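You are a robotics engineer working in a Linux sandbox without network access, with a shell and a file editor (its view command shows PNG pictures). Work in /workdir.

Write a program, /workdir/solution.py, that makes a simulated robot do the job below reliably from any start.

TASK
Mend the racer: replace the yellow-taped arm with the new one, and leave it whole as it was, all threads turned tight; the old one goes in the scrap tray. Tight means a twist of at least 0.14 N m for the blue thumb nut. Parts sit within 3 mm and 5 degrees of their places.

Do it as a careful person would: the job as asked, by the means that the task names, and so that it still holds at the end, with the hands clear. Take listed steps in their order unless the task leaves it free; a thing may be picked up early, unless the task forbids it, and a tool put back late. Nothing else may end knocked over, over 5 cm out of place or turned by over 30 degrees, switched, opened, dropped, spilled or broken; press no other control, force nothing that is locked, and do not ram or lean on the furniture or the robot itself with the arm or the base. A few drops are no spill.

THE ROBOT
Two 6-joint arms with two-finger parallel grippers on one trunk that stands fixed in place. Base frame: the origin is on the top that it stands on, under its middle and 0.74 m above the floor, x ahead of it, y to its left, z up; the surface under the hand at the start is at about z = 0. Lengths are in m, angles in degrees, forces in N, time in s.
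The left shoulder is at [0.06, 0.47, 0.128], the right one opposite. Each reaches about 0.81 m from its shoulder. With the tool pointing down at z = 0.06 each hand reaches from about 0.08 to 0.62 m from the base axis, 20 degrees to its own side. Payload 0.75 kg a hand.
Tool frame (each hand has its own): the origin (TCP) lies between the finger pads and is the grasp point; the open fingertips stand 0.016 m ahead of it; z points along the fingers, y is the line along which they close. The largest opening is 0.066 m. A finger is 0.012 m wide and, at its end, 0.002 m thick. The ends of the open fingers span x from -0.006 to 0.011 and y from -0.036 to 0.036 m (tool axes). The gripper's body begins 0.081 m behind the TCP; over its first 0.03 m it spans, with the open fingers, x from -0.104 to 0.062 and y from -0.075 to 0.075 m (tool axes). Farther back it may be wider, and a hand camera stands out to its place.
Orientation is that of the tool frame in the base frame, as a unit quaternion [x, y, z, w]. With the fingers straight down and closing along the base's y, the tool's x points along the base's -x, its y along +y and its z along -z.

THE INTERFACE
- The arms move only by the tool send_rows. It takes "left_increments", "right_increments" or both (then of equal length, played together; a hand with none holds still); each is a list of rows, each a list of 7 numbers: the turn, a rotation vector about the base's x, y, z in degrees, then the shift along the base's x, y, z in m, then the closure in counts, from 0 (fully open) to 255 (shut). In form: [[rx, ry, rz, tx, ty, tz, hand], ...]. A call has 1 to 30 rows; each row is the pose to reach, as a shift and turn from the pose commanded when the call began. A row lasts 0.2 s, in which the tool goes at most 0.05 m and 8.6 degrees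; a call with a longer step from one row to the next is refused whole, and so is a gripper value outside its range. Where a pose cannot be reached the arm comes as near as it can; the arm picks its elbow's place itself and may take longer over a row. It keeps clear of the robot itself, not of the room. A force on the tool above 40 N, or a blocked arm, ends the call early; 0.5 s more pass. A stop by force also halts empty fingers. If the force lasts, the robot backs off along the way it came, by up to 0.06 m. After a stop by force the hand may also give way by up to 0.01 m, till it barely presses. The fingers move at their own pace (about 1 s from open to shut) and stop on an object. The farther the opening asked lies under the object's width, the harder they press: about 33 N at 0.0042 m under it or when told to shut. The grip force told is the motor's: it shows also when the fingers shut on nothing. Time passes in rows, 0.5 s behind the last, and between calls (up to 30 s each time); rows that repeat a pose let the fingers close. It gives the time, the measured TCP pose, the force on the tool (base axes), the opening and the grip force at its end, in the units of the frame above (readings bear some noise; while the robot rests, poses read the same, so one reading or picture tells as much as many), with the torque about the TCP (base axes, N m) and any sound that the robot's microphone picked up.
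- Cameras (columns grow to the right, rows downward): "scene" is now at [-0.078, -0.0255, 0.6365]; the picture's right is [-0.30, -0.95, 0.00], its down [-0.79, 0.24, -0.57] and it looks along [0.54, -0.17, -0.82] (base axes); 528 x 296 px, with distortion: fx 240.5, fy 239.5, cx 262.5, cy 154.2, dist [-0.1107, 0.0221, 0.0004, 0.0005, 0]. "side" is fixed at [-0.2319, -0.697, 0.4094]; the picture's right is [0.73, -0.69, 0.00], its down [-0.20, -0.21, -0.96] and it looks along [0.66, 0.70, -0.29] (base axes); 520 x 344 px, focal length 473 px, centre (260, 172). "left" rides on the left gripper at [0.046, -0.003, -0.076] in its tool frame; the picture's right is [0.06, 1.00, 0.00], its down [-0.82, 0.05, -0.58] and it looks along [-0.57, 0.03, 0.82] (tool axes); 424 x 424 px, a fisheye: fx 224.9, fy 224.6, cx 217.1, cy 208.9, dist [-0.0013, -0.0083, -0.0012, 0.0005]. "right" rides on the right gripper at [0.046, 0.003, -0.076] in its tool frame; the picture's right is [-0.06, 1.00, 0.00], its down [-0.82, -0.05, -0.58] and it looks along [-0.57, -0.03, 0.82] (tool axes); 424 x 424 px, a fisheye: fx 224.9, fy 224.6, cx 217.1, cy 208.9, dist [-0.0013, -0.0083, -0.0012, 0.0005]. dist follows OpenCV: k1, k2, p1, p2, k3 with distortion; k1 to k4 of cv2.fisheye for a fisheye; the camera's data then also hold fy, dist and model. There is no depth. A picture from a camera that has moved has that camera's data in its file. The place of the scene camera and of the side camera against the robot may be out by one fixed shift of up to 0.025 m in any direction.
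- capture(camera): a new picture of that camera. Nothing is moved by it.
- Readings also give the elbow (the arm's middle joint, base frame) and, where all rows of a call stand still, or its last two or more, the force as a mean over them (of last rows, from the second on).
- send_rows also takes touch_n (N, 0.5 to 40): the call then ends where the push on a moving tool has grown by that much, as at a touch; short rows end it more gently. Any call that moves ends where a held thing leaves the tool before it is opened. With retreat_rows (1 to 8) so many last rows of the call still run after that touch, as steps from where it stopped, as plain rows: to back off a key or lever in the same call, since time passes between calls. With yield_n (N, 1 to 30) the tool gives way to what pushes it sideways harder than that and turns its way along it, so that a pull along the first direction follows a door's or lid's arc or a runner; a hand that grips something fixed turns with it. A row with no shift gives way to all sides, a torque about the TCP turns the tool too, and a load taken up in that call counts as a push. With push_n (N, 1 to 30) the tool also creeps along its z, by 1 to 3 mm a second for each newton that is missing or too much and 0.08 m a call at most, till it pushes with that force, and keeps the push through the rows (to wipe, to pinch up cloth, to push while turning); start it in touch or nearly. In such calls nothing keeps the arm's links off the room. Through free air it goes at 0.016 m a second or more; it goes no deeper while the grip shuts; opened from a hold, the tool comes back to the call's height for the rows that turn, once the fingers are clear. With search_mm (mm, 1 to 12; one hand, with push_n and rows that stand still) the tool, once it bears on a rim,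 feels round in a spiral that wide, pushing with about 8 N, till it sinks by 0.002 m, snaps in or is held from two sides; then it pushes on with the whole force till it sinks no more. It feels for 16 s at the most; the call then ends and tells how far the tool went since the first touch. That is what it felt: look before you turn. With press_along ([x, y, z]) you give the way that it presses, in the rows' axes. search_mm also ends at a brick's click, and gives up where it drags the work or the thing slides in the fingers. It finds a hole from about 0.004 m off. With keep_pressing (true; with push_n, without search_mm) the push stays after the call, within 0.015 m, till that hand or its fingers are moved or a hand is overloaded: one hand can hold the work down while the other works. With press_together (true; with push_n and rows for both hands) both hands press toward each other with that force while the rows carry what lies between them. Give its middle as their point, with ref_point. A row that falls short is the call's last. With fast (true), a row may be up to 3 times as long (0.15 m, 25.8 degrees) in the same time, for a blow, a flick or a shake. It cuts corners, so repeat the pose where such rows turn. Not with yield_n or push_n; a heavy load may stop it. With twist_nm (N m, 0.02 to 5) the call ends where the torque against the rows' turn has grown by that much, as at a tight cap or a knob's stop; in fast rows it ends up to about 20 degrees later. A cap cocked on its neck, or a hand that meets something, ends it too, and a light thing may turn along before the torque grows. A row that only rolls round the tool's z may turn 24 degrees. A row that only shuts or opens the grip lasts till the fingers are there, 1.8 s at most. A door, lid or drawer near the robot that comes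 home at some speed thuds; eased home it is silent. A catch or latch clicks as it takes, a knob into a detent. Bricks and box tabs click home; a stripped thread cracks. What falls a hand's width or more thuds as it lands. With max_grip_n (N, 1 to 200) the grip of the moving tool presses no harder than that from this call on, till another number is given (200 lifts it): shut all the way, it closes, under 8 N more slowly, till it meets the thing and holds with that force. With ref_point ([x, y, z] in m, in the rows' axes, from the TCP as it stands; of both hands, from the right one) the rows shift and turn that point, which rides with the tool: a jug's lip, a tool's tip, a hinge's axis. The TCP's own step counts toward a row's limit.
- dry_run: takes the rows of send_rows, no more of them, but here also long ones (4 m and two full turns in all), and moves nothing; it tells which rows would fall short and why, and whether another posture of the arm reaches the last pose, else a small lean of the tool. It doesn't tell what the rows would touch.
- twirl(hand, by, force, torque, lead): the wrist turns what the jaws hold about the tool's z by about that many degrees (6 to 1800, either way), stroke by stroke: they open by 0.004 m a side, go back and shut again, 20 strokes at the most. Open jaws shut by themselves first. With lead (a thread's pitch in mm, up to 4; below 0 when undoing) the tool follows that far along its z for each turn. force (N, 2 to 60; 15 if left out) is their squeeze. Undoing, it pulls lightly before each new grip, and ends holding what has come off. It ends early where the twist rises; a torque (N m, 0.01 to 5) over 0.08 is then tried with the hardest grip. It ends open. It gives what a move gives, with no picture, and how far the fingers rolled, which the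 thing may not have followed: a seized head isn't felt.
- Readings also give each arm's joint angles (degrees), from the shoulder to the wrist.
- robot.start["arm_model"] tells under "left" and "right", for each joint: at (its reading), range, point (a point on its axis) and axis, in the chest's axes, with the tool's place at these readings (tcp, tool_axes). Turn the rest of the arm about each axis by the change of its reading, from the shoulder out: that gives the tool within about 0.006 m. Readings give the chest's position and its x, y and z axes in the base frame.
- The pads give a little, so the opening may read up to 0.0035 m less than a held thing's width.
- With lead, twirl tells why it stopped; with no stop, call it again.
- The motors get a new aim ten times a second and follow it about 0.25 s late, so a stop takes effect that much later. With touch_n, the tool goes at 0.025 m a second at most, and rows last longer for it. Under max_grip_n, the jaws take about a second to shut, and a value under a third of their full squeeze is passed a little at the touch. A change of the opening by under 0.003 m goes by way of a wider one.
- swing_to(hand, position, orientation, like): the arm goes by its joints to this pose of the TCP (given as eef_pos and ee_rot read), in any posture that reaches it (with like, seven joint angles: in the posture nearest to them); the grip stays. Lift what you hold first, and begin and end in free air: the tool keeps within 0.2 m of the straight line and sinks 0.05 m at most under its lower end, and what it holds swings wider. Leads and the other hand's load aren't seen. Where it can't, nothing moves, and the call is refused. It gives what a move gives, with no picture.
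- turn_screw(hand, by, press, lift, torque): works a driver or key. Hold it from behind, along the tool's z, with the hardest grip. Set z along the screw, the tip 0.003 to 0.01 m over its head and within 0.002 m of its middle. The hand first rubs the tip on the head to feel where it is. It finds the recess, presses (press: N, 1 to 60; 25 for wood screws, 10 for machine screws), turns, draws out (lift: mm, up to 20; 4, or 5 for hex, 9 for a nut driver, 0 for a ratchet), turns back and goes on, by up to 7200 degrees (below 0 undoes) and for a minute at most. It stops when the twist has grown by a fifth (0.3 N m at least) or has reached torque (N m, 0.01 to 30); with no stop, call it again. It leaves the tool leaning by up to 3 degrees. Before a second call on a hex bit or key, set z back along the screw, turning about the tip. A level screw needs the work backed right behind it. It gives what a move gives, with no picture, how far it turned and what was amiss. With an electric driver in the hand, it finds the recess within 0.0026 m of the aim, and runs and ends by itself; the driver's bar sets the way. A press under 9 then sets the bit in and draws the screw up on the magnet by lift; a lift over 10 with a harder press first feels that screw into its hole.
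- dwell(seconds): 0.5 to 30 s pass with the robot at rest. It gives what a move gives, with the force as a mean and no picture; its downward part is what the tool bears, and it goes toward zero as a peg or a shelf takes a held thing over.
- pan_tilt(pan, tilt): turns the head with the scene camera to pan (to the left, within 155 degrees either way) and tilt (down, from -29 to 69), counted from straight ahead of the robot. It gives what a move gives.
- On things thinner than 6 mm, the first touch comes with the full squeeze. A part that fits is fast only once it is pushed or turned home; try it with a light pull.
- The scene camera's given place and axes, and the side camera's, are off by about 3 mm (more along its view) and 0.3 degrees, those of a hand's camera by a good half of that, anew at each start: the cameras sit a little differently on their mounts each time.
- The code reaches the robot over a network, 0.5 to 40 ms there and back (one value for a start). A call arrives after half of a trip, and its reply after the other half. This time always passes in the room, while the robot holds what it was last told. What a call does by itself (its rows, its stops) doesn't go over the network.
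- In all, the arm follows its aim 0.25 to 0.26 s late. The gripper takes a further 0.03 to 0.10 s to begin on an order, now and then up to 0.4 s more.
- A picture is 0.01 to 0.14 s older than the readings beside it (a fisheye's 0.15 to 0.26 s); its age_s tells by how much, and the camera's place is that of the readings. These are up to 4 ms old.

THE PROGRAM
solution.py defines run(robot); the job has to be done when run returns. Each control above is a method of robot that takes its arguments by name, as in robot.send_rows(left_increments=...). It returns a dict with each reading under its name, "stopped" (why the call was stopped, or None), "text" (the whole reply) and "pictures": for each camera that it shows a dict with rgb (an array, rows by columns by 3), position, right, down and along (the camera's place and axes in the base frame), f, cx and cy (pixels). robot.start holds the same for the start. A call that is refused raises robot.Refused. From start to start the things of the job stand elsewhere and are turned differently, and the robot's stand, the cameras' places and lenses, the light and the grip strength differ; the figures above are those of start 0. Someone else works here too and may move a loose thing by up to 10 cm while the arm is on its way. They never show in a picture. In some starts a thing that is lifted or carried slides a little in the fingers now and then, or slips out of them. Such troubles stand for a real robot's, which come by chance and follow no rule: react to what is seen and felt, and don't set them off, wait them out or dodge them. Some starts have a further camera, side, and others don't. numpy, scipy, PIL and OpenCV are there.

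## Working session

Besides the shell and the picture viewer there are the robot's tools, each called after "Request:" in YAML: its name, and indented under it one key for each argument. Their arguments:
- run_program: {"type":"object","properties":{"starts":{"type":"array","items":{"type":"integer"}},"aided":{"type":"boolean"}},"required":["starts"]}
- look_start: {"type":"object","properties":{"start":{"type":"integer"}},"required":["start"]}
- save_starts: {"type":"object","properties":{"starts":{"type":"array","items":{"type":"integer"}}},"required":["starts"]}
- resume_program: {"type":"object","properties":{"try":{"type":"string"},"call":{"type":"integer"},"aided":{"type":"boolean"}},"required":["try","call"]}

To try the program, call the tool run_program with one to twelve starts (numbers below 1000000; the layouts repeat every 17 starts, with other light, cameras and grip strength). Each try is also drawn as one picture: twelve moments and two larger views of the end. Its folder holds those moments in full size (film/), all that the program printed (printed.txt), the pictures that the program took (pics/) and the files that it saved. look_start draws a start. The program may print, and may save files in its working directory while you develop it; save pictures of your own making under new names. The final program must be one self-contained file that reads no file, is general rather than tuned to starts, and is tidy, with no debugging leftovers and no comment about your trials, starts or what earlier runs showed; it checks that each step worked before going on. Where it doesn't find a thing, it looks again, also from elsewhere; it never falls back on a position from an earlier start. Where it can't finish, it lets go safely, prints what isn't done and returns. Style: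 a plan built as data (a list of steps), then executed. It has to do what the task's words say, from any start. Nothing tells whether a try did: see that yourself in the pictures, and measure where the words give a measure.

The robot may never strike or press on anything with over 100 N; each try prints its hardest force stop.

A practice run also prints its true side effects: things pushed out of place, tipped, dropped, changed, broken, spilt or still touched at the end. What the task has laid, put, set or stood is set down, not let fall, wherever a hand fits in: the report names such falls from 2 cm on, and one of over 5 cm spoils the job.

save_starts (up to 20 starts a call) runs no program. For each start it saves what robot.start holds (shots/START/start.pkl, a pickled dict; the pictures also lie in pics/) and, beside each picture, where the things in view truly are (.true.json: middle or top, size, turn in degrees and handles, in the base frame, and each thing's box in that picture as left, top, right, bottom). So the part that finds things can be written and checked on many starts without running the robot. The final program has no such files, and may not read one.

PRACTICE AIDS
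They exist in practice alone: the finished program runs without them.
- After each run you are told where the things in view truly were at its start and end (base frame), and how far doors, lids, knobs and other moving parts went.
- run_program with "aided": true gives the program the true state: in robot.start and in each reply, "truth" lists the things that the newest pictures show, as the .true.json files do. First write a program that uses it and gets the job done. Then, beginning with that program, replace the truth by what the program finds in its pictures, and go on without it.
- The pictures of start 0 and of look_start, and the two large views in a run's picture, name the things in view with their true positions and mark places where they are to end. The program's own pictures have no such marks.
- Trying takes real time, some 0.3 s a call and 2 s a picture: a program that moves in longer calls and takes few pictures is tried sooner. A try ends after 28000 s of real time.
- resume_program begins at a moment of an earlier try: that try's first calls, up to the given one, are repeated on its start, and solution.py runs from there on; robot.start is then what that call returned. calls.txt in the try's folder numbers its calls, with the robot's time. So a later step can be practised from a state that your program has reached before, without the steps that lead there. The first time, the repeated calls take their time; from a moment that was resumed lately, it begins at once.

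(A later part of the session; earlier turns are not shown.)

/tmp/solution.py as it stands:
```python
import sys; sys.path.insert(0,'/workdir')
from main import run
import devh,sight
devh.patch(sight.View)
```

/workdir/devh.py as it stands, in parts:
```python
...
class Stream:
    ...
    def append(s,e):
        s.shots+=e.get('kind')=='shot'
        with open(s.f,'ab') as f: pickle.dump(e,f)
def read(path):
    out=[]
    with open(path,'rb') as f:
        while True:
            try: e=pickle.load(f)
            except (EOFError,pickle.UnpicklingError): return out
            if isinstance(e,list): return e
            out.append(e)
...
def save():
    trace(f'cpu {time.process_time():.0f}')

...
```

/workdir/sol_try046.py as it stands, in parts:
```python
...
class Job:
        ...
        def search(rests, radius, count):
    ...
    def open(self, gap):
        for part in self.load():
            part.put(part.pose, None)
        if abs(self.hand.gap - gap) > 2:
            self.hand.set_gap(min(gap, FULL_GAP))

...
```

Request:
run_program:
  starts: [6000,6001,6002,6003,6004,6005,6006,6007,6008,6009,6010,6011]
  aided: false

```text
start 6000: the program ran to its end; ended at 1319 s after 731 calls; force stops 0; side effects: none; picture: runs/046_start6000/film.png
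truly, at the start (base frame, m): arm middle [0.377, -0.022, 0.038], turned -45.0 degrees; arm middle [0.377, 0.072, 0.038], turned 45.0 degrees; arm middle [0.283, 0.072, 0.038], turned 135.0 degrees; arm middle [0.313, -0.186, 0.03], turned 146.0 degrees; silver clamp plate middle [0.33, 0.025, 0.041], turned -90.0 degrees; orange canopy middle [0.33, 0.025, 0.051], turned -90.0 degrees; yellow-taped arm middle [0.283, -0.022, 0.038], turned -135.0 degrees; scrap top [0.42, 0.23, 0.013], turned -90.0 degrees; scrap tray middle [0.42, 0.23, 0.023], turned -90.0 degrees; racer body middle [0.334, 0.025, 0.034], turned -90.0 degrees; green repair board middle [0.33, 0.025, 0.014], turned -90.0 degrees; racer leaflet middle [0.605, 0.085, 0.133], turned -90.0 degrees; landing pad middle [0.366, 0.52, 0.001], its own corners [[0.209, 0.687, 0.001], [0.205, 0.36, 0.001], [0.535, 0.362, 0.001], [0.425, 0.543, 0.001]], 88% lying open; grey wire reel middle [0.699, 0.415, 0.377], turned 90.0 degrees
truly, at the end (base frame, m): arm middle [0.377, -0.023, 0.038], turned -46.0 degrees; arm middle [0.378, 0.072, 0.038], turned 45.0 degrees; arm middle [0.283, 0.073, 0.038], turned 135.0 degrees; arm middle [0.283, -0.022, 0.038], turned -134.0 degrees; silver clamp plate middle [0.33, 0.026, 0.041], turned -91.0 degrees; blue thumb nut middle [0.286, 0.026, 0.043], turned -167.0 degrees; blue thumb nut middle [0.374, 0.025, 0.043], turned -142.0 degrees; orange canopy middle [0.33, 0.025, 0.051], turned -90.0 degrees; yellow-taped arm middle [0.421, 0.23, 0.034], turned -91.0 degrees; scrap top [0.42, 0.23, 0.013], turned -90.0 degrees; landing pad middle [0.366, 0.52, 0.001], its own corners [[0.209, 0.687, 0.001], [0.205, 0.36, 0.001], [0.535, 0.362, 0.001], [0.425, 0.543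, 0.001]], 88% lying open; scrap tray middle [0.42, 0.23, 0.023], turned -90.0 degrees; racer body middle [0.334, 0.025, 0.034], turned -91.0 degrees
The racer is mended.

start 6001: the program ran to its end; ended at 1152 s after 650 calls; force stops 0; side effects: none; picture: runs/046_start6001/film.png
truly, at the start (base frame, m): arm middle [0.377, -0.172, 0.038], turned -45.0 degrees; arm middle [0.377, -0.078, 0.038], turned 45.0 degrees; arm middle [0.283, -0.078, 0.038], turned 135.0 degrees; arm middle [0.386, -0.367, 0.03], turned 39.0 degrees; silver clamp plate middle [0.33, -0.125, 0.041], turned -90.0 degrees; orange canopy middle [0.33, -0.125, 0.051], turned -90.0 degrees; yellow-taped arm middle [0.283, -0.172, 0.038], turned -135.0 degrees; scrap top [0.42, 0.08, 0.013], turned -90.0 degrees; racer body middle [0.334, -0.125, 0.034], turned -90.0 degrees; green repair board middle [0.33, -0.125, 0.014], turned -90.0 degrees; scrap tray middle [0.42, 0.08, 0.023], turned -90.0 degrees; racer leaflet middle [0.608, -0.134, 0.133], turned -91.0 degrees; landing pad middle [0.366, 0.37, 0.001], its own corners [[0.209, 0.537, 0.001], [0.205, 0.21, 0.001], [0.535, 0.212, 0.001], [0.425, 0.393, 0.001]], 88% lying open
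truly, at the end (base frame, m): arm middle [0.377, -0.172, 0.038], turned -44.0 degrees; arm middle [0.376, -0.077, 0.038], turned 46.0 degrees; arm middle [0.282, -0.077, 0.038], turned 134.0 degrees; arm middle [0.282, -0.172, 0.038], turned -135.0 degrees; silver clamp plate middle [0.329, -0.125, 0.041], turned -91.0 degrees; orange canopy middle [0.329, -0.125, 0.051], turned -90.0 degrees; yellow-taped arm middle [0.419, 0.067, 0.034], turned -98.0 degrees; scrap top [0.42, 0.08, 0.013], turned -90.0 degrees; landing pad middle [0.366, 0.37, 0.001], its own corners [[0.209, 0.537, 0.001], [0.205, 0.21, 0.001], [0.535, 0.212, 0.001], [0.425, 0.393, 0.001]], 88% lying open; racer body middle [0.333, -0.125, 0.034], turned -91.0 degrees; green repair board middle [0.33, -0.125, 0.014], turned -90.0 degrees; scrap tray middle [0.42, 0.08, 0.023], turned -90.0 degrees
The racer is mended.

start 6002: the program ran to its end; ended at 1114 s after 635 calls; force stops 0; side effects: none; picture: runs/046_start6002/film.png
truly, at the start (base frame, m): arm middle [0.377, -0.172, 0.038], turned -45.0 degrees; arm middle [0.377, -0.077, 0.038], turned 45.0 degrees; arm middle [0.283, -0.078, 0.038], turned 135.0 degrees; arm middle [0.397, -0.298, 0.038], turned -72.0 degrees; silver clamp plate middle [0.33, -0.125, 0.041], turned -90.0 degrees; orange canopy middle [0.33, -0.125, 0.051], turned -90.0 degrees; yellow-taped arm middle [0.283, -0.172, 0.038], turned -135.0 degrees; scrap top [0.42, 0.08, 0.013], turned -90.0 degrees; scrap tray middle [0.42, 0.08, 0.023], turned -90.0 degrees; racer body middle [0.334, -0.125, 0.034], turned -90.0 degrees; green repair board middle [0.33, -0.125, 0.014], turned -90.0 degrees; racer leaflet middle [0.607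, -0.209, 0.133], turned -93.0 degrees; landing pad middle [0.366, 0.37, 0.001], its own corners [[0.208, 0.537, 0.001], [0.205, 0.21, 0.001], [0.535, 0.212, 0.001], [0.425, 0.393, 0.001]], 88% lying open; grey wire reel middle [0.699, 0.265, 0.377], turned 90.0 degrees; blue wire reel middle [0.699, -0.485, 0.377], turned 90.0 degrees
truly, at the end (base frame, m): arm middle [0.377, -0.172, 0.038], turned -44.0 degrees; arm middle [0.377, -0.077, 0.038], turned 46.0 degrees; arm middle [0.283, -0.077, 0.038], turned 134.0 degrees; arm middle [0.283, -0.172, 0.038], turned -135.0 degrees; silver clamp plate middle [0.33, -0.124, 0.041], turned -91.0 degrees; orange canopy middle [0.33, -0.125, 0.051], turned -91.0 degrees; yellow-taped arm middle [0.419, 0.068, 0.034], turned -98.0 degrees; scrap top [0.42, 0.08, 0.013], turned -90.0 degrees; landing pad middle [0.366, 0.37, 0.001], its own corners [[0.208, 0.537, 0.001], [0.205, 0.21, 0.001], [0.535, 0.212, 0.001], [0.425, 0.393, 0.001]], 88% lying open; racer body middle [0.334, -0.125, 0.034], turned -91.0 degrees; green repair board middle [0.33, -0.125, 0.014], turned -90.0 degrees; scrap tray middle [0.42, 0.08, 0.023], turned -90.0 degrees
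The racer is mended.

start 6003: the program ran to its end; ended at 1307 s after 714 calls; force stops 0; side effects: none; picture: runs/046_start6003/film.png
truly, at the start (base frame, m): arm middle [0.377, -0.122, 0.038], turned -45.0 degrees; arm middle [0.377, -0.028, 0.038], turned 45.0 degrees; arm middle [0.283, -0.028, 0.038], turned 135.0 degrees; arm middle [0.423, -0.27, 0.038], turned 55.0 degrees; silver clamp plate middle [0.33, -0.075, 0.041], turned -90.0 degrees; orange canopy middle [0.33, -0.075, 0.051], turned -90.0 degrees; yellow-taped arm middle [0.283, -0.122, 0.038], turned -135.0 degrees; scrap top [0.42, 0.13, 0.013], turned -90.0 degrees; scrap tray middle [0.42, 0.13, 0.023], turned -90.0 degrees; racer body middle [0.334, -0.075, 0.034], turned -90.0 degrees; green repair board middle [0.33, -0.075, 0.014], turned -90.0 degrees; racer leaflet middle [0.602, -0.066, 0.133], turned -89.0 degrees; landing pad middle [0.366, 0.42, 0.001], its own corners [[0.209, 0.587, 0.001], [0.205, 0.26, 0.001], [0.535, 0.262, 0.001], [0.425, 0.443, 0.001]], 88% lying open; blue wire reel middle [0.699, -0.435, 0.377], turned 90.0 degrees; grey wire reel middle [0.699, 0.315, 0.377], turned 90.0 degrees
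truly, at the end (base frame, m): arm middle [0.377, -0.123, 0.038], turned -45.0 degrees; arm middle [0.378, -0.028, 0.038], turned 44.0 degrees; arm middle [0.283, -0.028, 0.038], turned 135.0 degrees; arm middle [0.282, -0.122, 0.038], turned -135.0 degrees; silver clamp plate middle [0.329, -0.075, 0.041], turned -91.0 degrees; blue thumb nut middle [0.286, -0.075, 0.043], turned 118.0 degrees; blue thumb nut middle [0.374, -0.076, 0.043], turned 171.0 degrees; orange canopy middle [0.33, -0.075, 0.051], turned -91.0 degrees; yellow-taped arm middle [0.418, 0.12, 0.034], turned -95.0 degrees; scrap top [0.42, 0.13, 0.013], turned -90.0 degrees; landing pad middle [0.366, 0.42, 0.001], its own corners [[0.209, 0.587, 0.001], [0.205, 0.26, 0.001], [0.535, 0.262, 0.001], [0.425, 0.443, 0.001]], 88% lying open; scrap tray middle [0.42, 0.13, 0.023], turned -90.0 degrees; racer body middle [0.334, -0.076, 0.034], turned -91.0 degrees; green repair board middle [0.33, -0.075, 0.014], turned -90.0 degrees
The racer is mended.

start 6004: the program ran to its end; ended at 1220 s after 689 calls; force stops 0; side effects: none; picture: runs/046_start6004/film.png
truly, at the start (base frame, m): arm middle [0.377, -0.172, 0.038], turned -45.0 degrees; arm middle [0.377, -0.078, 0.038], turned 45.0 degrees; arm middle [0.283, -0.078, 0.038], turned 135.0 degrees; arm middle [0.368, -0.371, 0.03], turned -168.0 degrees; silver clamp plate middle [0.33, -0.125, 0.041], turned -90.0 degrees; orange canopy middle [0.33, -0.125, 0.051], turned -90.0 degrees; yellow-taped arm middle [0.283, -0.172, 0.038], turned -135.0 degrees; scrap top [0.42, 0.08, 0.013], turned -90.0 degrees; scrap tray middle [0.42, 0.08, 0.023], turned -90.0 degrees; racer body middle [0.334, -0.125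, 0.034], turned -90.0 degrees; green repair board middle [0.33, -0.125, 0.014], turned -90.0 degrees; racer leaflet middle [0.594, -0.112, 0.133], turned -90.0 degrees; blue wire reel middle [0.699, -0.485, 0.377], turned 90.0 degrees; white wire reel middle [0.699, -0.575, 0.377], turned 90.0 degrees; landing pad middle [0.366, 0.37, 0.001], its own corners [[0.209, 0.537, 0.001], [0.205, 0.21, 0.001], [0.535, 0.212, 0.001], [0.425, 0.393, 0.001]], 88% lying open; purple wire reel middle [0.699, -0.675, 0.377], turned 90.0 degrees
truly, at the end (base frame, m): arm middle [0.378, -0.172, 0.038], turned -44.0 degrees; arm middle [0.378, -0.079, 0.038], turned 45.0 degrees; arm middle [0.283, -0.077, 0.038], turned 135.0 degrees; arm middle [0.283, -0.172, 0.038], turned -135.0 degrees; silver clamp plate middle [0.33, -0.125, 0.041], turned -91.0 degrees; orange canopy middle [0.33, -0.125, 0.051], turned -90.0 degrees; yellow-taped arm middle [0.422, 0.084, 0.034], turned -100.0 degrees; scrap top [0.42, 0.08, 0.013], turned -90.0 degrees; landing pad middle [0.366, 0.37, 0.001], its own corners [[0.209, 0.537, 0.001], [0.205, 0.21, 0.001], [0.535, 0.212, 0.001], [0.425, 0.393, 0.001]], 88% lying open; racer body middle [0.334, -0.125, 0.034], turned -91.0 degrees; green repair board middle [0.33, -0.125, 0.014], turned -90.0 degrees; scrap tray middle [0.42, 0.08, 0.023], turned -90.0 degrees
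The racer is mended.

start 6005: the program ran to its end; ended at 1360 s after 755 calls; force stops 0; side effects: none; picture: runs/046_start6005/film.png
truly, at the start (base frame, m): arm middle [0.377, -0.072, 0.038], turned -45.0 degrees; arm middle [0.377, 0.023, 0.038], turned 45.0 degrees; arm middle [0.283, 0.022, 0.038], turned 135.0 degrees; arm middle [0.405, -0.199, 0.038], turned -109.0 degrees; silver clamp plate middle [0.33, -0.025, 0.041], turned -90.0 degrees; orange canopy middle [0.33, -0.025, 0.051], turned -90.0 degrees; yellow-taped arm middle [0.283, -0.072, 0.038], turned -135.0 degrees; scrap top [0.42, 0.18, 0.013], turned -90.0 degrees; racer body middle [0.334, -0.025, 0.034], turned -90.0 degrees; scrap tray middle [0.42, 0.18, 0.023], turned -90.0 degrees; green repair board middle [0.33, -0.025, 0.014], turned -90.0 degrees; racer leaflet middle [0.595, -0.026, 0.133], turned -92.0 degrees; landing pad middle [0.366, 0.47, 0.001], its own corners [[0.208, 0.637, 0.001], [0.205, 0.31, 0.001], [0.535, 0.312, 0.001], [0.425, 0.493, 0.001]], 88% lying open
truly, at the end (base frame, m): arm middle [0.377, -0.072, 0.038], turned -44.0 degrees; arm middle [0.376, 0.023, 0.038], turned 47.0 degrees; arm middle [0.283, 0.023, 0.038], turned 134.0 degrees; arm middle [0.282, -0.072, 0.038], turned -135.0 degrees; silver clamp plate middle [0.329, -0.024, 0.041], turned -91.0 degrees; blue thumb nut middle [0.285, -0.025, 0.043], turned 114.0 degrees; blue thumb nut middle [0.373, -0.026, 0.043], turned 96.0 degrees; orange canopy middle [0.329, -0.025, 0.051], turned -91.0 degrees; yellow-taped arm middle [0.42, 0.179, 0.034], turned -104.0 degrees; scrap top [0.42, 0.18, 0.013], turned -90.0 degrees; landing pad middle [0.366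, 0.47, 0.001], its own corners [[0.208, 0.637, 0.001], [0.205, 0.31, 0.001], [0.535, 0.312, 0.001], [0.425, 0.493, 0.001]], 88% lying open; scrap tray middle [0.42, 0.18, 0.023], turned -90.0 degrees
The racer is mended.

start 6006: the program ran to its end; ended at 1161 s after 656 calls; force stops 0; side effects: none; picture: runs/046_start6006/film.png
truly, at the start (base frame, m): arm middle [0.377, -0.172, 0.038], turned -45.0 degrees; arm middle [0.377, -0.077, 0.038], turned 45.0 degrees; arm middle [0.283, -0.078, 0.038], turned 135.0 degrees; arm middle [0.343, -0.398, 0.027], turned 86.0 degrees; silver clamp plate middle [0.33, -0.125, 0.041], turned -90.0 degrees; orange canopy middle [0.33, -0.125, 0.051], turned -90.0 degrees; yellow-taped arm middle [0.283, -0.172, 0.038], turned -135.0 degrees; scrap top [0.42, 0.08, 0.013], turned -90.0 degrees; scrap tray middle [0.42, 0.08, 0.023], turned -90.0 degrees; racer body middle [0.334, -0.125, 0.034], turned -90.0 degrees; green repair board middle [0.33, -0.125, 0.014], turned -90.0 degrees; racer leaflet middle [0.596, -0.209, 0.133], turned -94.0 degrees; landing pad middle [0.366, 0.37, 0.001], its own corners [[0.208, 0.537, 0.001], [0.205, 0.21, 0.001], [0.535, 0.212, 0.001], [0.425, 0.393, 0.001]], 88% lying open; blue wire reel middle [0.699, -0.485, 0.377], turned 90.0 degrees; grey wire reel middle [0.699, 0.265, 0.377], turned 90.0 degrees
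truly, at the end (base frame, m): arm middle [0.376, -0.173, 0.038], turned -45.0 degrees; arm middle [0.376, -0.078, 0.038], turned 46.0 degrees; arm middle [0.282, -0.077, 0.038], turned 134.0 degrees; arm middle [0.281, -0.172, 0.038], turned -136.0 degrees; silver clamp plate middle [0.329, -0.125, 0.041], turned -91.0 degrees; orange canopy middle [0.329, -0.125, 0.051], turned -90.0 degrees; yellow-taped arm middle [0.42, 0.068, 0.034], turned -98.0 degrees; scrap top [0.419, 0.08, 0.013], turned -90.0 degrees; landing pad middle [0.366, 0.37, 0.001], its own corners [[0.208, 0.537, 0.001], [0.205, 0.21, 0.001], [0.535, 0.212, 0.001], [0.425, 0.393, 0.001]], 88% lying open; racer body middle [0.333, -0.125, 0.034], turned -91.0 degrees; green repair board middle [0.329, -0.125, 0.014], turned -90.0 degrees; racer leaflet middle [0.596, -0.209, 0.133], turned -94.0 degrees; scrap tray middle [0.419, 0.08, 0.023], turned -90.0 degrees
The racer is mended.

start 6007: the program ran to its end; ended at 1209 s after 693 calls; force stops 0; side effects: none; picture: runs/046_start6007/film.png
truly, at the start (base frame, m): arm middle [0.377, -0.172, 0.038], turned -45.0 degrees; arm middle [0.377, -0.078, 0.038], turned 45.0 degrees; arm middle [0.283, -0.078, 0.038], turned 135.0 degrees; arm middle [0.338, -0.339, 0.03], turned 171.0 degrees; silver clamp plate middle [0.33, -0.125, 0.041], turned -90.0 degrees; orange canopy middle [0.33, -0.125, 0.051], turned -90.0 degrees; yellow-taped arm middle [0.283, -0.172, 0.038], turned -135.0 degrees; scrap top [0.42, 0.08, 0.013], turned -90.0 degrees; scrap tray middle [0.42, 0.08, 0.023], turned -90.0 degrees; racer body middle [0.334, -0.125, 0.034], turned -90.0 degrees; green repair board middle [0.33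, -0.125, 0.014], turned -90.0 degrees; racer leaflet middle [0.613, -0.08, 0.133], turned -91.0 degrees; landing pad middle [0.366, 0.37, 0.001], its own corners [[0.209, 0.537, 0.001], [0.205, 0.21, 0.001], [0.535, 0.212, 0.001], [0.425, 0.393, 0.001]], 88% lying open; grey wire reel middle [0.699, 0.265, 0.377], turned 90.0 degrees
truly, at the end (base frame, m): arm middle [0.377, -0.173, 0.038], turned -45.0 degrees; arm middle [0.377, -0.078, 0.038], turned 46.0 degrees; arm middle [0.283, -0.078, 0.038], turned 135.0 degrees; arm middle [0.282, -0.173, 0.038], turned -134.0 degrees; silver clamp plate middle [0.33, -0.125, 0.041], turned -91.0 degrees; orange canopy middle [0.33, -0.125, 0.051], turned -91.0 degrees; yellow-taped arm middle [0.42, 0.065, 0.034], turned -98.0 degrees; scrap top [0.42, 0.08, 0.013], turned -90.0 degrees; landing pad middle [0.366, 0.37, 0.001], its own corners [[0.209, 0.537, 0.001], [0.205, 0.21, 0.001], [0.535, 0.212, 0.001], [0.425, 0.393, 0.001]], 88% lying open; racer body middle [0.334, -0.125, 0.034], turned -91.0 degrees; green repair board middle [0.33, -0.125, 0.014], turned -90.0 degrees; scrap tray middle [0.42, 0.08, 0.023], turned -90.0 degrees
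The racer is mended.

start 6008: the program ran to its end; ended at 1259 s after 711 calls; force stops 0; side effects: none; picture: runs/046_start6008/film.png
truly, at the start (base frame, m): arm middle [0.377, -0.072, 0.038], turned -45.0 degrees; arm middle [0.377, 0.022, 0.038], turned 45.0 degrees; arm middle [0.283, 0.022, 0.038], turned 135.0 degrees; arm middle [0.235, -0.264, 0.03], turned 61.0 degrees; silver clamp plate middle [0.33, -0.025, 0.041], turned -90.0 degrees; orange canopy middle [0.33, -0.025, 0.051], turned -90.0 degrees; yellow-taped arm middle [0.283, -0.072, 0.038], turned -135.0 degrees; scrap top [0.42, 0.18, 0.013], turned -90.0 degrees; scrap tray middle [0.42, 0.18, 0.023], turned -90.0 degrees; racer body middle [0.334, -0.025, 0.034], turned -90.0 degrees; green repair board middle [0.33, -0.025, 0.014], turned -90.0 degrees; racer leaflet middle [0.605, 0.029, 0.133], turned -88.0 degrees; landing pad middle [0.366, 0.47, 0.001], its own corners [[0.209, 0.637, 0.001], [0.205, 0.31, 0.001], [0.535, 0.312, 0.001], [0.425, 0.493, 0.001]], 88% lying open
truly, at the end (base frame, m): arm middle [0.377, -0.073, 0.038], turned -44.0 degrees; arm middle [0.377, 0.022, 0.038], turned 46.0 degrees; arm middle [0.282, 0.023, 0.038], turned 134.0 degrees; arm middle [0.282, -0.072, 0.038], turned -136.0 degrees; silver clamp plate middle [0.329, -0.025, 0.041], turned -91.0 degrees; blue thumb nut middle [0.285, -0.025, 0.043], turned 109.0 degrees; blue thumb nut middle [0.373, -0.026, 0.043], turned 98.0 degrees; orange canopy middle [0.329, -0.026, 0.051], turned -90.0 degrees; yellow-taped arm middle [0.422, 0.179, 0.034], turned -103.0 degrees; scrap top [0.42, 0.179, 0.013], turned -90.0 degrees; landing pad middle [0.366,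 0.47, 0.001], its own corners [[0.209, 0.637, 0.001], [0.205, 0.31, 0.001], [0.535, 0.312, 0.001], [0.425, 0.493, 0.001]], 88% lying open; scrap tray middle [0.42, 0.179, 0.023], turned -90.0 degrees
The racer is mended.

start 6009: the program ran to its end; ended at 1286 s after 698 calls; force stops 0; side effects: none; picture: runs/046_start6009/film.png
truly, at the start (base frame, m): arm middle [0.377, -0.222, 0.038], turned -45.0 degrees; arm middle [0.377, -0.128, 0.038], turned 45.0 degrees; arm middle [0.283, -0.128, 0.038], turned 135.0 degrees; arm middle [0.466, -0.494, 0.016], turned -122.0 degrees; silver clamp plate middle [0.33, -0.175, 0.041], turned -90.0 degrees; orange canopy middle [0.33, -0.175, 0.051], turned -90.0 degrees; yellow-taped arm middle [0.283, -0.222, 0.038], turned -135.0 degrees; scrap top [0.42, 0.03, 0.013], turned -90.0 degrees; scrap tray middle [0.42, 0.03, 0.023], turned -90.0 degrees; racer body middle [0.334, -0.175, 0.034], turned -90.0 degrees; green repair board middle [0.33, -0.175, 0.014], turned -90.0 degrees; blue wire reel middle [0.699, -0.535, 0.377], turned 90.0 degrees; racer leaflet middle [0.588, -0.165, 0.133], turned -89.0 degrees; landing pad middle [0.366, 0.32, 0.001], its own corners [[0.209, 0.487, 0.001], [0.205, 0.16, 0.001], [0.535, 0.162, 0.001], [0.425, 0.343, 0.001]], 88% lying open; white wire reel middle [0.699, -0.625, 0.377], turned 90.0 degrees
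truly, at the end (base frame, m): arm middle [0.377, -0.223, 0.038], turned -45.0 degrees; arm middle [0.377, -0.128, 0.038], turned 45.0 degrees; arm middle [0.283, -0.127, 0.038], turned 135.0 degrees; arm middle [0.282, -0.222, 0.038], turned -136.0 degrees; silver clamp plate middle [0.33, -0.174, 0.041], turned -91.0 degrees; blue thumb nut middle [0.286, -0.175, 0.043], turned -160.0 degrees; blue thumb nut middle [0.374, -0.176, 0.043], turned -169.0 degrees; orange canopy middle [0.33, -0.175, 0.051], turned -91.0 degrees; yellow-taped arm middle [0.423, 0.025, 0.034], turned -102.0 degrees; scrap top [0.42, 0.03, 0.013], turned -90.0 degrees; landing pad middle [0.366, 0.32, 0.001], its own corners [[0.209, 0.487, 0.001], [0.205, 0.16, 0.001], [0.535, 0.162, 0.001], [0.425, 0.343, 0.001]], 88% lying open; racer body middle [0.334, -0.175, 0.034], turned -91.0 degrees; green repair board middle [0.33, -0.175, 0.014], turned -90.0 degrees
The racer is mended.

start 6010: the program ran to its end; ended at 1193 s after 685 calls; force stops 0; side effects: none; picture: runs/046_start6010/film.png
truly, at the start (base frame, m): arm middle [0.377, -0.172, 0.038], turned -45.0 degrees; arm middle [0.377, -0.077, 0.038], turned 45.0 degrees; arm middle [0.283, -0.078, 0.038], turned 135.0 degrees; arm middle [0.118, -0.08, 0.021], turned 57.0 degrees; silver clamp plate middle [0.33, -0.125, 0.041], turned -90.0 degrees; orange canopy middle [0.33, -0.125, 0.051], turned -90.0 degrees; yellow-taped arm middle [0.283, -0.172, 0.038], turned -135.0 degrees; scrap top [0.42, 0.08, 0.013], turned -90.0 degrees; scrap tray middle [0.42, 0.08, 0.023], turned -90.0 degrees; racer body middle [0.334, -0.125, 0.034], turned -90.0 degrees; green repair board middle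 [0.33, -0.125, 0.014], turned -90.0 degrees; racer leaflet middle [0.587, -0.138, 0.133], turned -90.0 degrees; blue wire reel middle [0.699, -0.485, 0.377], turned 90.0 degrees; landing pad middle [0.366, 0.37, 0.001], its own corners [[0.208, 0.537, 0.001], [0.205, 0.21, 0.001], [0.535, 0.212, 0.001], [0.425, 0.393, 0.001]], 88% lying open; white wire reel middle [0.699, -0.575, 0.377], turned 90.0 degrees; grey wire reel middle [0.699, 0.265, 0.377], turned 90.0 degrees
truly, at the end (base frame, m): arm middle [0.377, -0.172, 0.038], turned -44.0 degrees; arm middle [0.376, -0.077, 0.038], turned 46.0 degrees; arm middle [0.282, -0.078, 0.038], turned 136.0 degrees; arm middle [0.282, -0.172, 0.038], turned -135.0 degrees; silver clamp plate middle [0.329, -0.124, 0.041], turned -91.0 degrees; orange canopy middle [0.329, -0.125, 0.051], turned -90.0 degrees; yellow-taped arm middle [0.418, 0.069, 0.034], turned -93.0 degrees; scrap top [0.42, 0.08, 0.013], turned -90.0 degrees; landing pad middle [0.366, 0.37, 0.001], its own corners [[0.208, 0.537, 0.001], [0.205, 0.21, 0.001], [0.535, 0.212, 0.001], [0.425, 0.393, 0.001]], 88% lying open; racer body middle [0.334, -0.125, 0.034], turned -91.0 degrees; green repair board middle [0.33, -0.125, 0.014], turned -90.0 degrees; scrap tray middle [0.42, 0.08, 0.023], turned -90.0 degrees
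The racer is mended.

start 6011: the program ran to its end; ended at 1212 s after 676 calls; force stops 0; side effects: none; picture: runs/046_start6011/film.png
truly, at the start (base frame, m): arm middle [0.377, -0.122, 0.038], turned -45.0 degrees; arm middle [0.377, -0.028, 0.038], turned 45.0 degrees; arm middle [0.283, -0.028, 0.038], turned 135.0 degrees; arm middle [0.4, -0.38, 0.026], turned 37.0 degrees; silver clamp plate middle [0.33, -0.075, 0.041], turned -90.0 degrees; orange canopy middle [0.33, -0.075, 0.051], turned -90.0 degrees; yellow-taped arm middle [0.283, -0.122, 0.038], turned -135.0 degrees; scrap top [0.42, 0.13, 0.013], turned -90.0 degrees; racer body middle [0.334, -0.075, 0.034], turned -90.0 degrees; green repair board middle [0.33, -0.075, 0.014], turned -90.0 degrees; scrap tray middle [0.42, 0.13, 0.023], turned -90.0 degrees; racer leaflet middle [0.583, -0.049, 0.133], turned -90.0 degrees; blue wire reel middle [0.699, -0.435, 0.377], turned 90.0 degrees
truly, at the end (base frame, m): arm middle [0.377, -0.122, 0.038], turned -44.0 degrees; arm middle [0.377, -0.028, 0.038], turned 46.0 degrees; arm middle [0.283, -0.027, 0.038], turned 134.0 degrees; arm middle [0.282, -0.122, 0.038], turned -136.0 degrees; silver clamp plate middle [0.33, -0.075, 0.041], turned -91.0 degrees; orange canopy middle [0.33, -0.075, 0.051], turned -91.0 degrees; yellow-taped arm middle [0.418, 0.117, 0.034], turned -96.0 degrees; scrap top [0.42, 0.13, 0.013], turned -90.0 degrees; landing pad middle [0.366, 0.42, 0.001], its own corners [[0.209, 0.587, 0.001], [0.205, 0.26, 0.001], [0.535, 0.262, 0.001], [0.425, 0.443, 0.001]], 88% lying open; scrap tray middle [0.42, 0.13, 0.023], turned -90.0 degrees; racer body middle [0.334, -0.075, 0.034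], turned -91.0 degrees; green repair board middle [0.33, -0.075, 0.014], turned -90.0 degrees
The racer is mended.
```

```bash
cd /workdir && cmp solution.py sol_try046.py && echo same && ls runs/046_start6000 runs/046_start6000/film && grep -n "def tighten" -A48 solution.py && grep -n "^TIGHT\|^GENTLE\|^SNUG" solution.py; tail -45 runs/046_start6000/calls.txt | cut -c1-220
```

```text
same
runs/046_start6000:
calls.txt
film
film.png
pics
printed.txt
solution.py

runs/046_start6000/film:
00_0s.png
01_38s.png
02_99s.png
03_146s.png
04_203s.png
05_319s.png
06_445s.png
07_686s.png
08_802s.png
09_940s.png
10_1159s.png
11_1319s.png
1763:    def tighten(self, nut):
1764-        """Turns a nut on in small steps till the twist, less the wrist's own friction, is well over what is asked."""
1765-        self.straddle(nut, -32)
1766-        hand, twists = self.hand, [0, 0, 0]
1767-
1768-        def small_step():
1769-            hand.roll(8)
1770-            return hand.twist
1771-
1772-        def reached():
1773-            return sorted(twists)[-3]
1774-
1775-        friction = np.mean([small_step() for _ in range(6)])
1776-        for _ in range(6):
1777-            self.regrip(nut, -32, HARDEST, inset=2.0)
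1778-            gripped = hand.pose[:2, 3]
1779-            for _ in range(8):
1780-                twists.append(small_step() - friction)
1781-                if np.linalg.norm(hand.pose[:2, 3] - gripped) > 4 or reached() > 1.7 * TIGHT:
1782-                    break
1783-            if reached() > 1.7 * TIGHT:
1784-                break
1785-        self.let_go(nut, nut.pose, self.body)
1786-        if reached() < 1.1 * TIGHT:
1787-            raise Trouble(f"the {nut.name} does not get tight")
1788-
1789-    def scrap(self, part):
1790-        """Lays a part into the scrap tray."""
1791-        def goals():
1792-            return [level(tray.pose) @ shift(x, 0, 4) @ turn("z", yaw) @ shift(-carry(rest, part.centre)[0]) @ rest
1793-                    for rest in part.rests[:2] for x in (0, -16, 16) for yaw in (0, 180, -12, 168, 12, 192)]
1794-
1795-        tray = self.parts["tray"]
1796-        if not tray.sure:
1797-            for held in self.load():
1798-                self.put_aside(held)
1799-            self.find(tray, tray.place)
1800-        self.set_down(part, self.take(part, goals, False), tray)
1801-        if not part.sure:
1802-            self.find(part, part.place)
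1803-        if np.any(np.abs(carry(inv(tray.pose) @ part.pose, part.points)[:, :2]) > (86, 42)):
1804-            raise Trouble(f"the {part.name} does not lie in the tray")
1805-
1806-    def withdraw(self, _=None):
1807-        """Lays down what is held and takes the hand away from the bench."""
1808-        for part in self.load():
1809-            self.put_aside(part)
1810-        self.go_home()
1811-
872:GENTLE, SQUEEZE, FIRM, HARDEST = 10, 18, 26, 200  # grip forces in N
873:TIGHT = 0.14  # the twist of a tight nut in N m
687 1240.1 s send_rows
688 1241.2 s send_rows
689 1242.3 s send_rows
690 1243.5 s send_rows
691 1244.4 s send_rows
692 1246.7 s send_rows
693 1246.8 s capture
694 1248.2 s send_rows
695 1250.2 s send_rows
696 1251.7 s send_rows
697 1253.8 s send_rows
698 1253.8 s capture
699 1260.1 s send_rows
700 1262.5 s send_rows
701 1267.4 s send_rows
702 1269.3 s send_rows
703 1270.2 s send_rows
704 1270.2 s capture
705 1273.4 s send_rows
706 1273.4 s capture
707 1276.1 s send_rows
708 1277.9 s send_rows
709 1280.2 s send_rows
710 1280.2 s capture
711 1283.5 s send_rows
712 1287.7 s send_rows
713 1289.6 s send_rows
714 1289.7 s capture
715 1292.0 s send_rows
716 1292.0 s capture
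717 1294.6 s send_rows
718 1294.6 s capture
719 1297.2 s send_rows
720 1297.2 s capture
721 1299.8 s send_rows
722 1299.8 s capture
723 1301.1 s send_rows
724 1303.5 s send_rows
725 1303.5 s capture
726 1304.9 s send_rows
727 1306.8 s send_rows
728 1310.4 s send_rows
729 1310.4 s capture
730 1313.0 s send_rows
731 1319.0 s send_rows
```

View /workdir/runs/046_start6009/film.png

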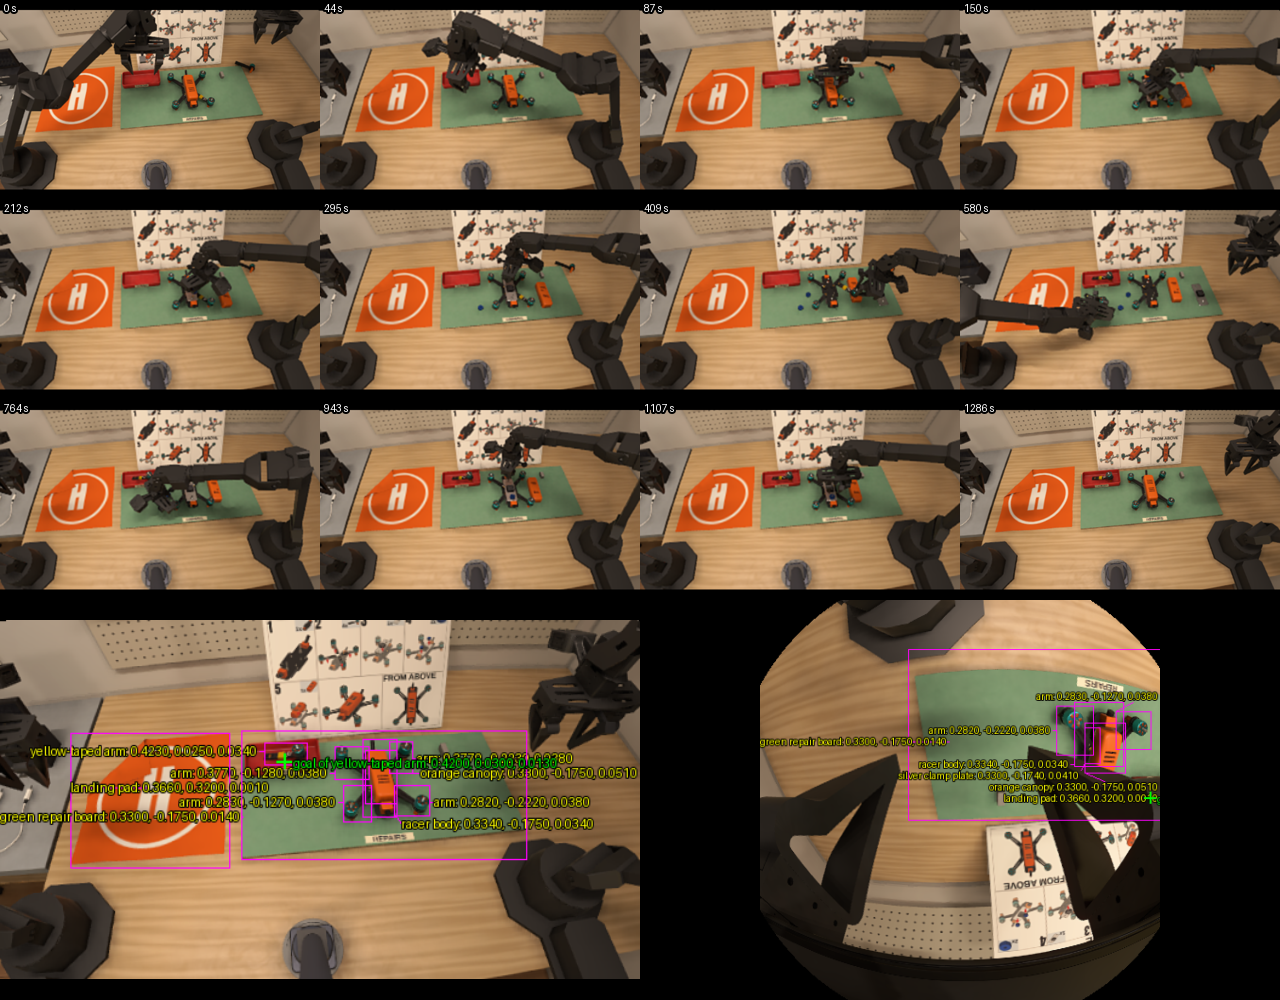

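```bash
cd /workdir && mkdir -p v && cat > endsheet.py <<'E'
import glob,json,os
from PIL import Image,ImageDraw
tiles=[];nuts=[]
for s in range(6000,6012):
    d=f'runs/046_start{s}'
    im=Image.open(sorted(glob.glob(d+'/film/*.png'))[-1]).convert('RGB')
    im=im.resize((480,int(480*im.height/im.width)));ImageDraw.Draw(im).text((4,4),str(s),fill='yellow');tiles.append(im)
    print(s,open(d+'/printed.txt').read().strip(),len(glob.glob(d+'/pics/*.png')))
w,h=tiles[0].size
S=Image.new('RGB',(w*3,h*4))
for i,t in enumerate(tiles):S.paste(t,(i%3*w,i//3*h))
S.save('v/ends.png')
E
python3 endsheet.py; ls runs/046_start6000/pics | tail -30 | tr '\n' ' '
```

```text
6000 The racer is mended. 178
6001 The racer is mended. 160
6002 The racer is mended. 153
6003 The racer is mended. 171
6004 The racer is mended. 171
6005 The racer is mended. 182
6006 The racer is mended. 160
6007 The racer is mended. 167
6008 The racer is mended. 168
6009 The racer is mended. 171
6010 The racer is mended. 169
6011 The racer is mended. 159
721_left.json 721_left.png 728_left.json 728_left.png 741_left.json 741_left.png 752_left.json 752_left.png 757_left.json 757_left.png 763_right.json 763_right.png 765_right.json 765_right.png 769_right.json 769_right.png 774_right.json 774_right.png 776_right.json 776_right.png 778_right.json 778_right.png 780_right.json 780_right.png 782_right.json 782_right.png 785_right.json 785_right.png 789_right.json 789_right.png 
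```

View /workdir/v/ends.png

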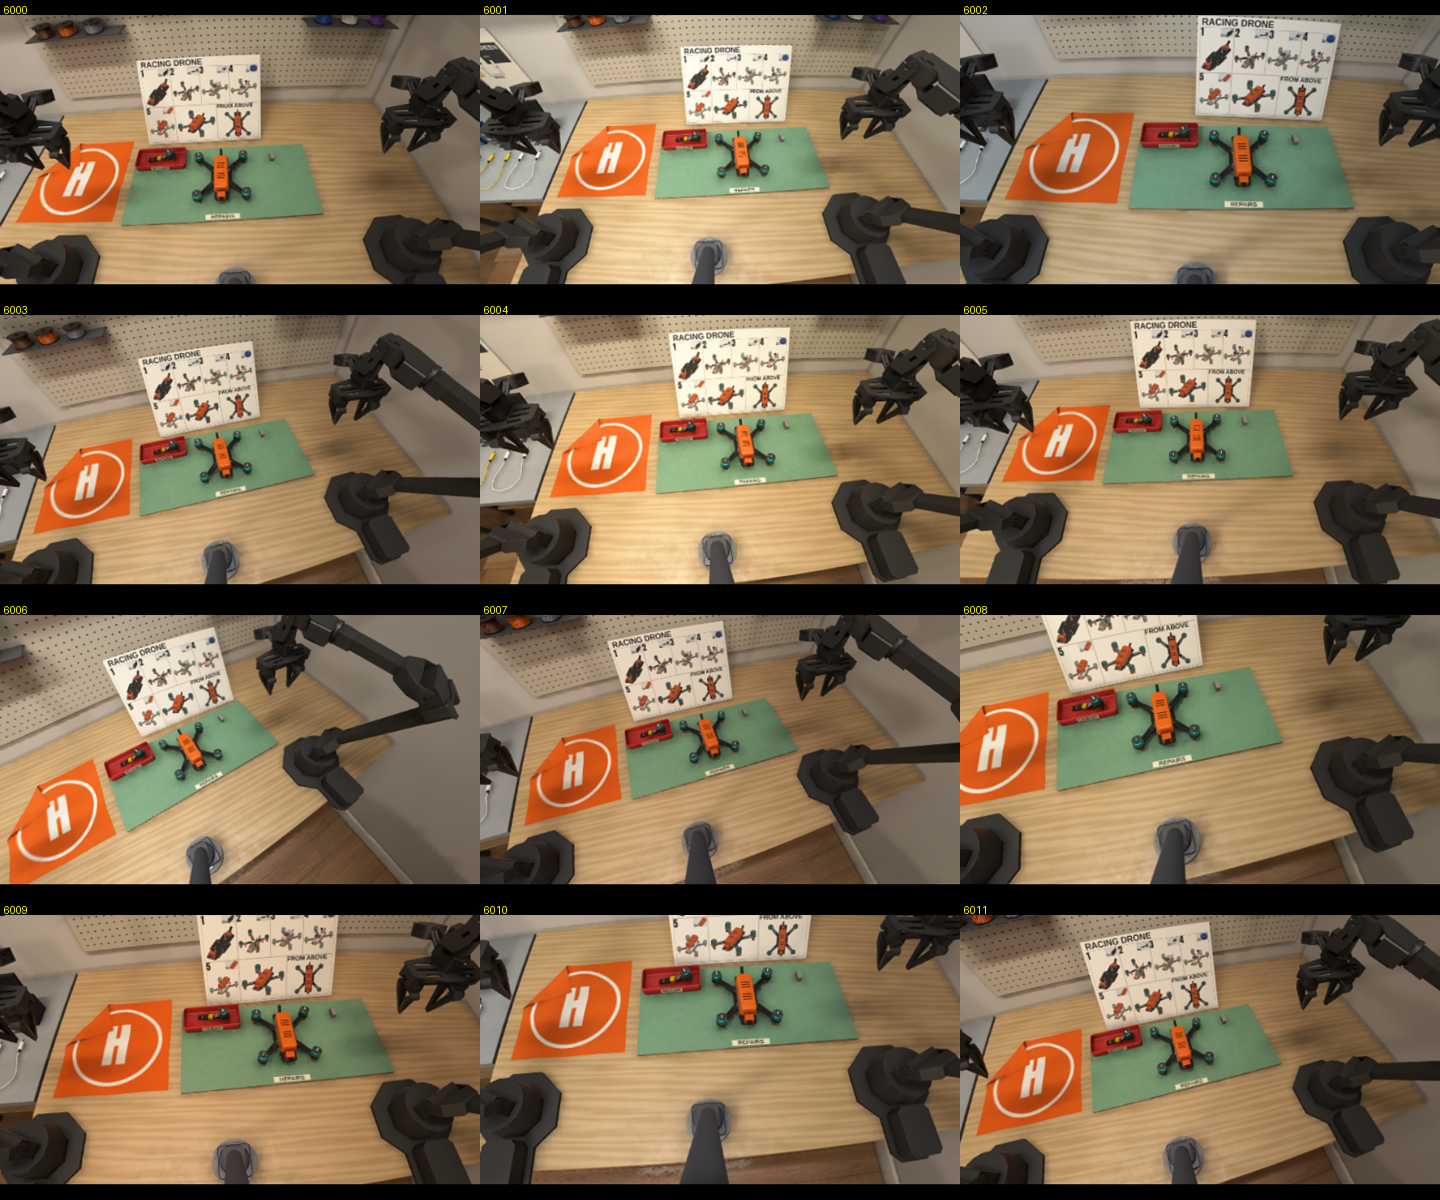

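```bash
cd /workdir && cat > nutsheet.py <<'E'
import glob,re,numpy as np,cv2
from PIL import Image,ImageDraw
tiles=[]
for s in range(6000,6012):
    P=sorted(glob.glob(f'runs/046_start{s}/pics/*.png'),key=lambda p:int(re.search(r'/(\d+)_[a-z]+\.png',p).group(1)))
    pick=None
    for p in P[::-1][5:30]:
        a=np.array(Image.open(p).convert('RGB'));h=cv2.cvtColor(a,cv2.COLOR_RGB2HSV)
        m=((h[...,0]>104)&(h[...,0]<128)&(h[...,1]>90)&(h[...,2]>40)).astype(np.uint8)
        n,l,st,c=cv2.connectedComponentsWithStats(m)
        big=[i for i in range(1,n) if st[i,4]>250]
        if len(big)>=2: pick=(p,c[big].mean(0));break
    if not pick: print(s,'none');continue
    p,(x,y)=pick
    im=Image.open(p).convert('RGB').crop((int(x)-130,int(y)-130,int(x)+130,int(y)+130)).resize((340,340))
    ImageDraw.Draw(im).text((4,4),f'{s} {p.split("/")[-1]} of {P[-1].split("/")[-1]}',fill='yellow');tiles.append(im)
S=Image.new('RGB',(340*4,340*3))
for i,t in enumerate(tiles):S.paste(t,(i%4*340,i//4*340))
S.save('v/nuts.png')
E
python3 nutsheet.py; cmp solution.py sol_try046.py && echo unchanged; grep -n -i "#.*\(trial\|earlier run\|start [0-9]\|debug\|todo\)" solution.py; grep -n "^import\|^from\|print(\|truth\|pickle\|imwrite\|\.save(" solution.py
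```

```text
unchanged
12:import contextlib
13:import copy
14:import functools
15:import itertools
17:import cv2
18:import numpy as np
19:from scipy.optimize import least_squares
20:from scipy.spatial.transform import Rotation
1855:    print(f"Could not {words}: {reason}.")
1864:            print("Not done:", "; ".join(words for words, _, _ in PLAN[number:-1]))
1866:    print("The racer is mended.")
```

View /workdir/v/nuts.png

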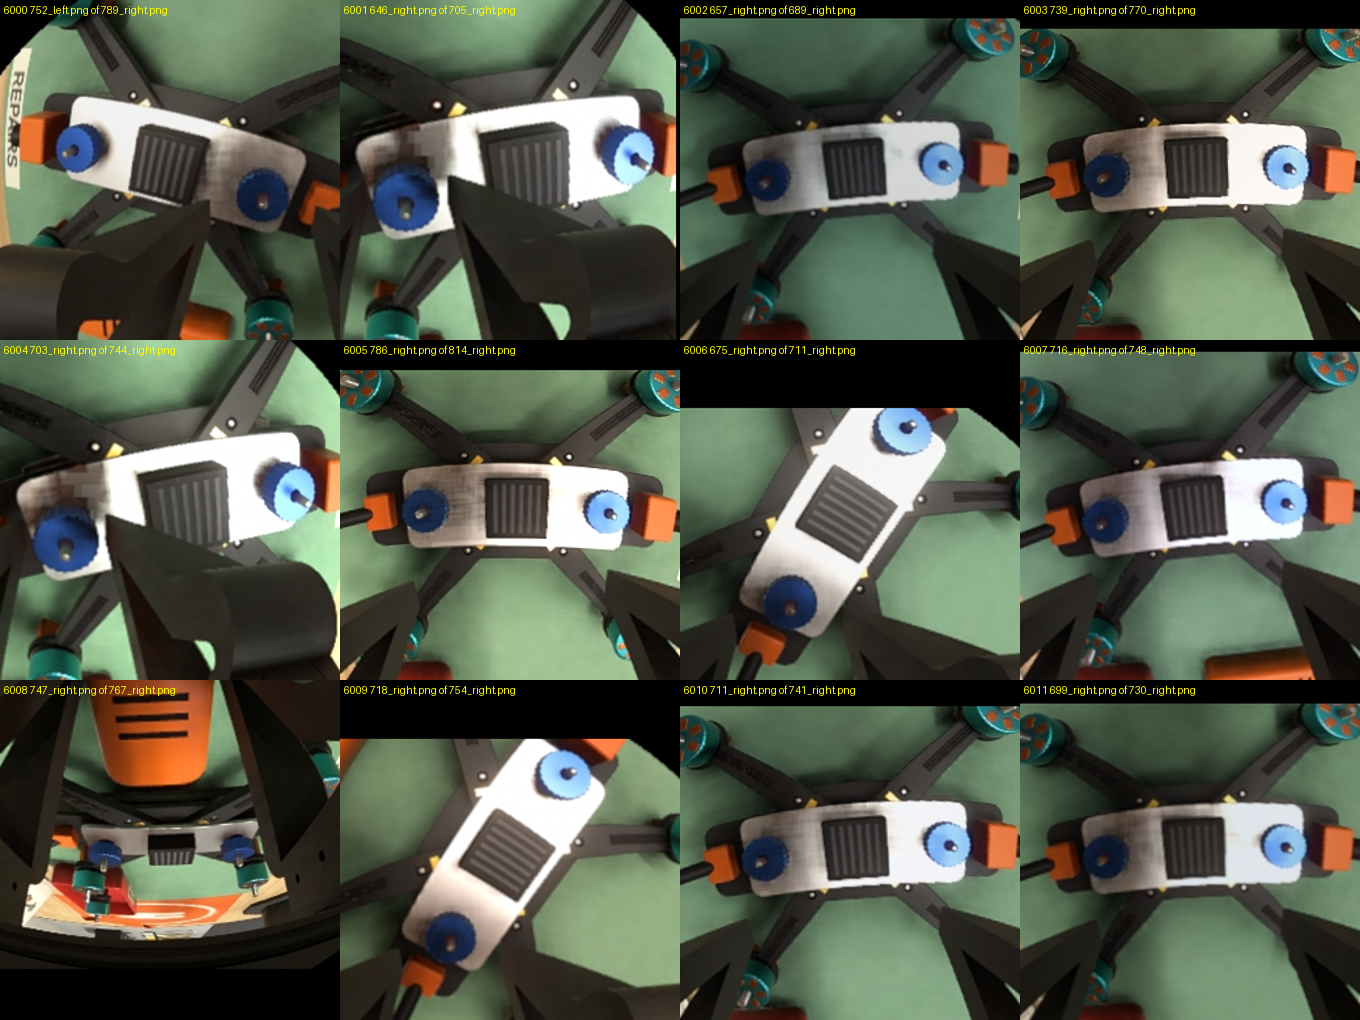

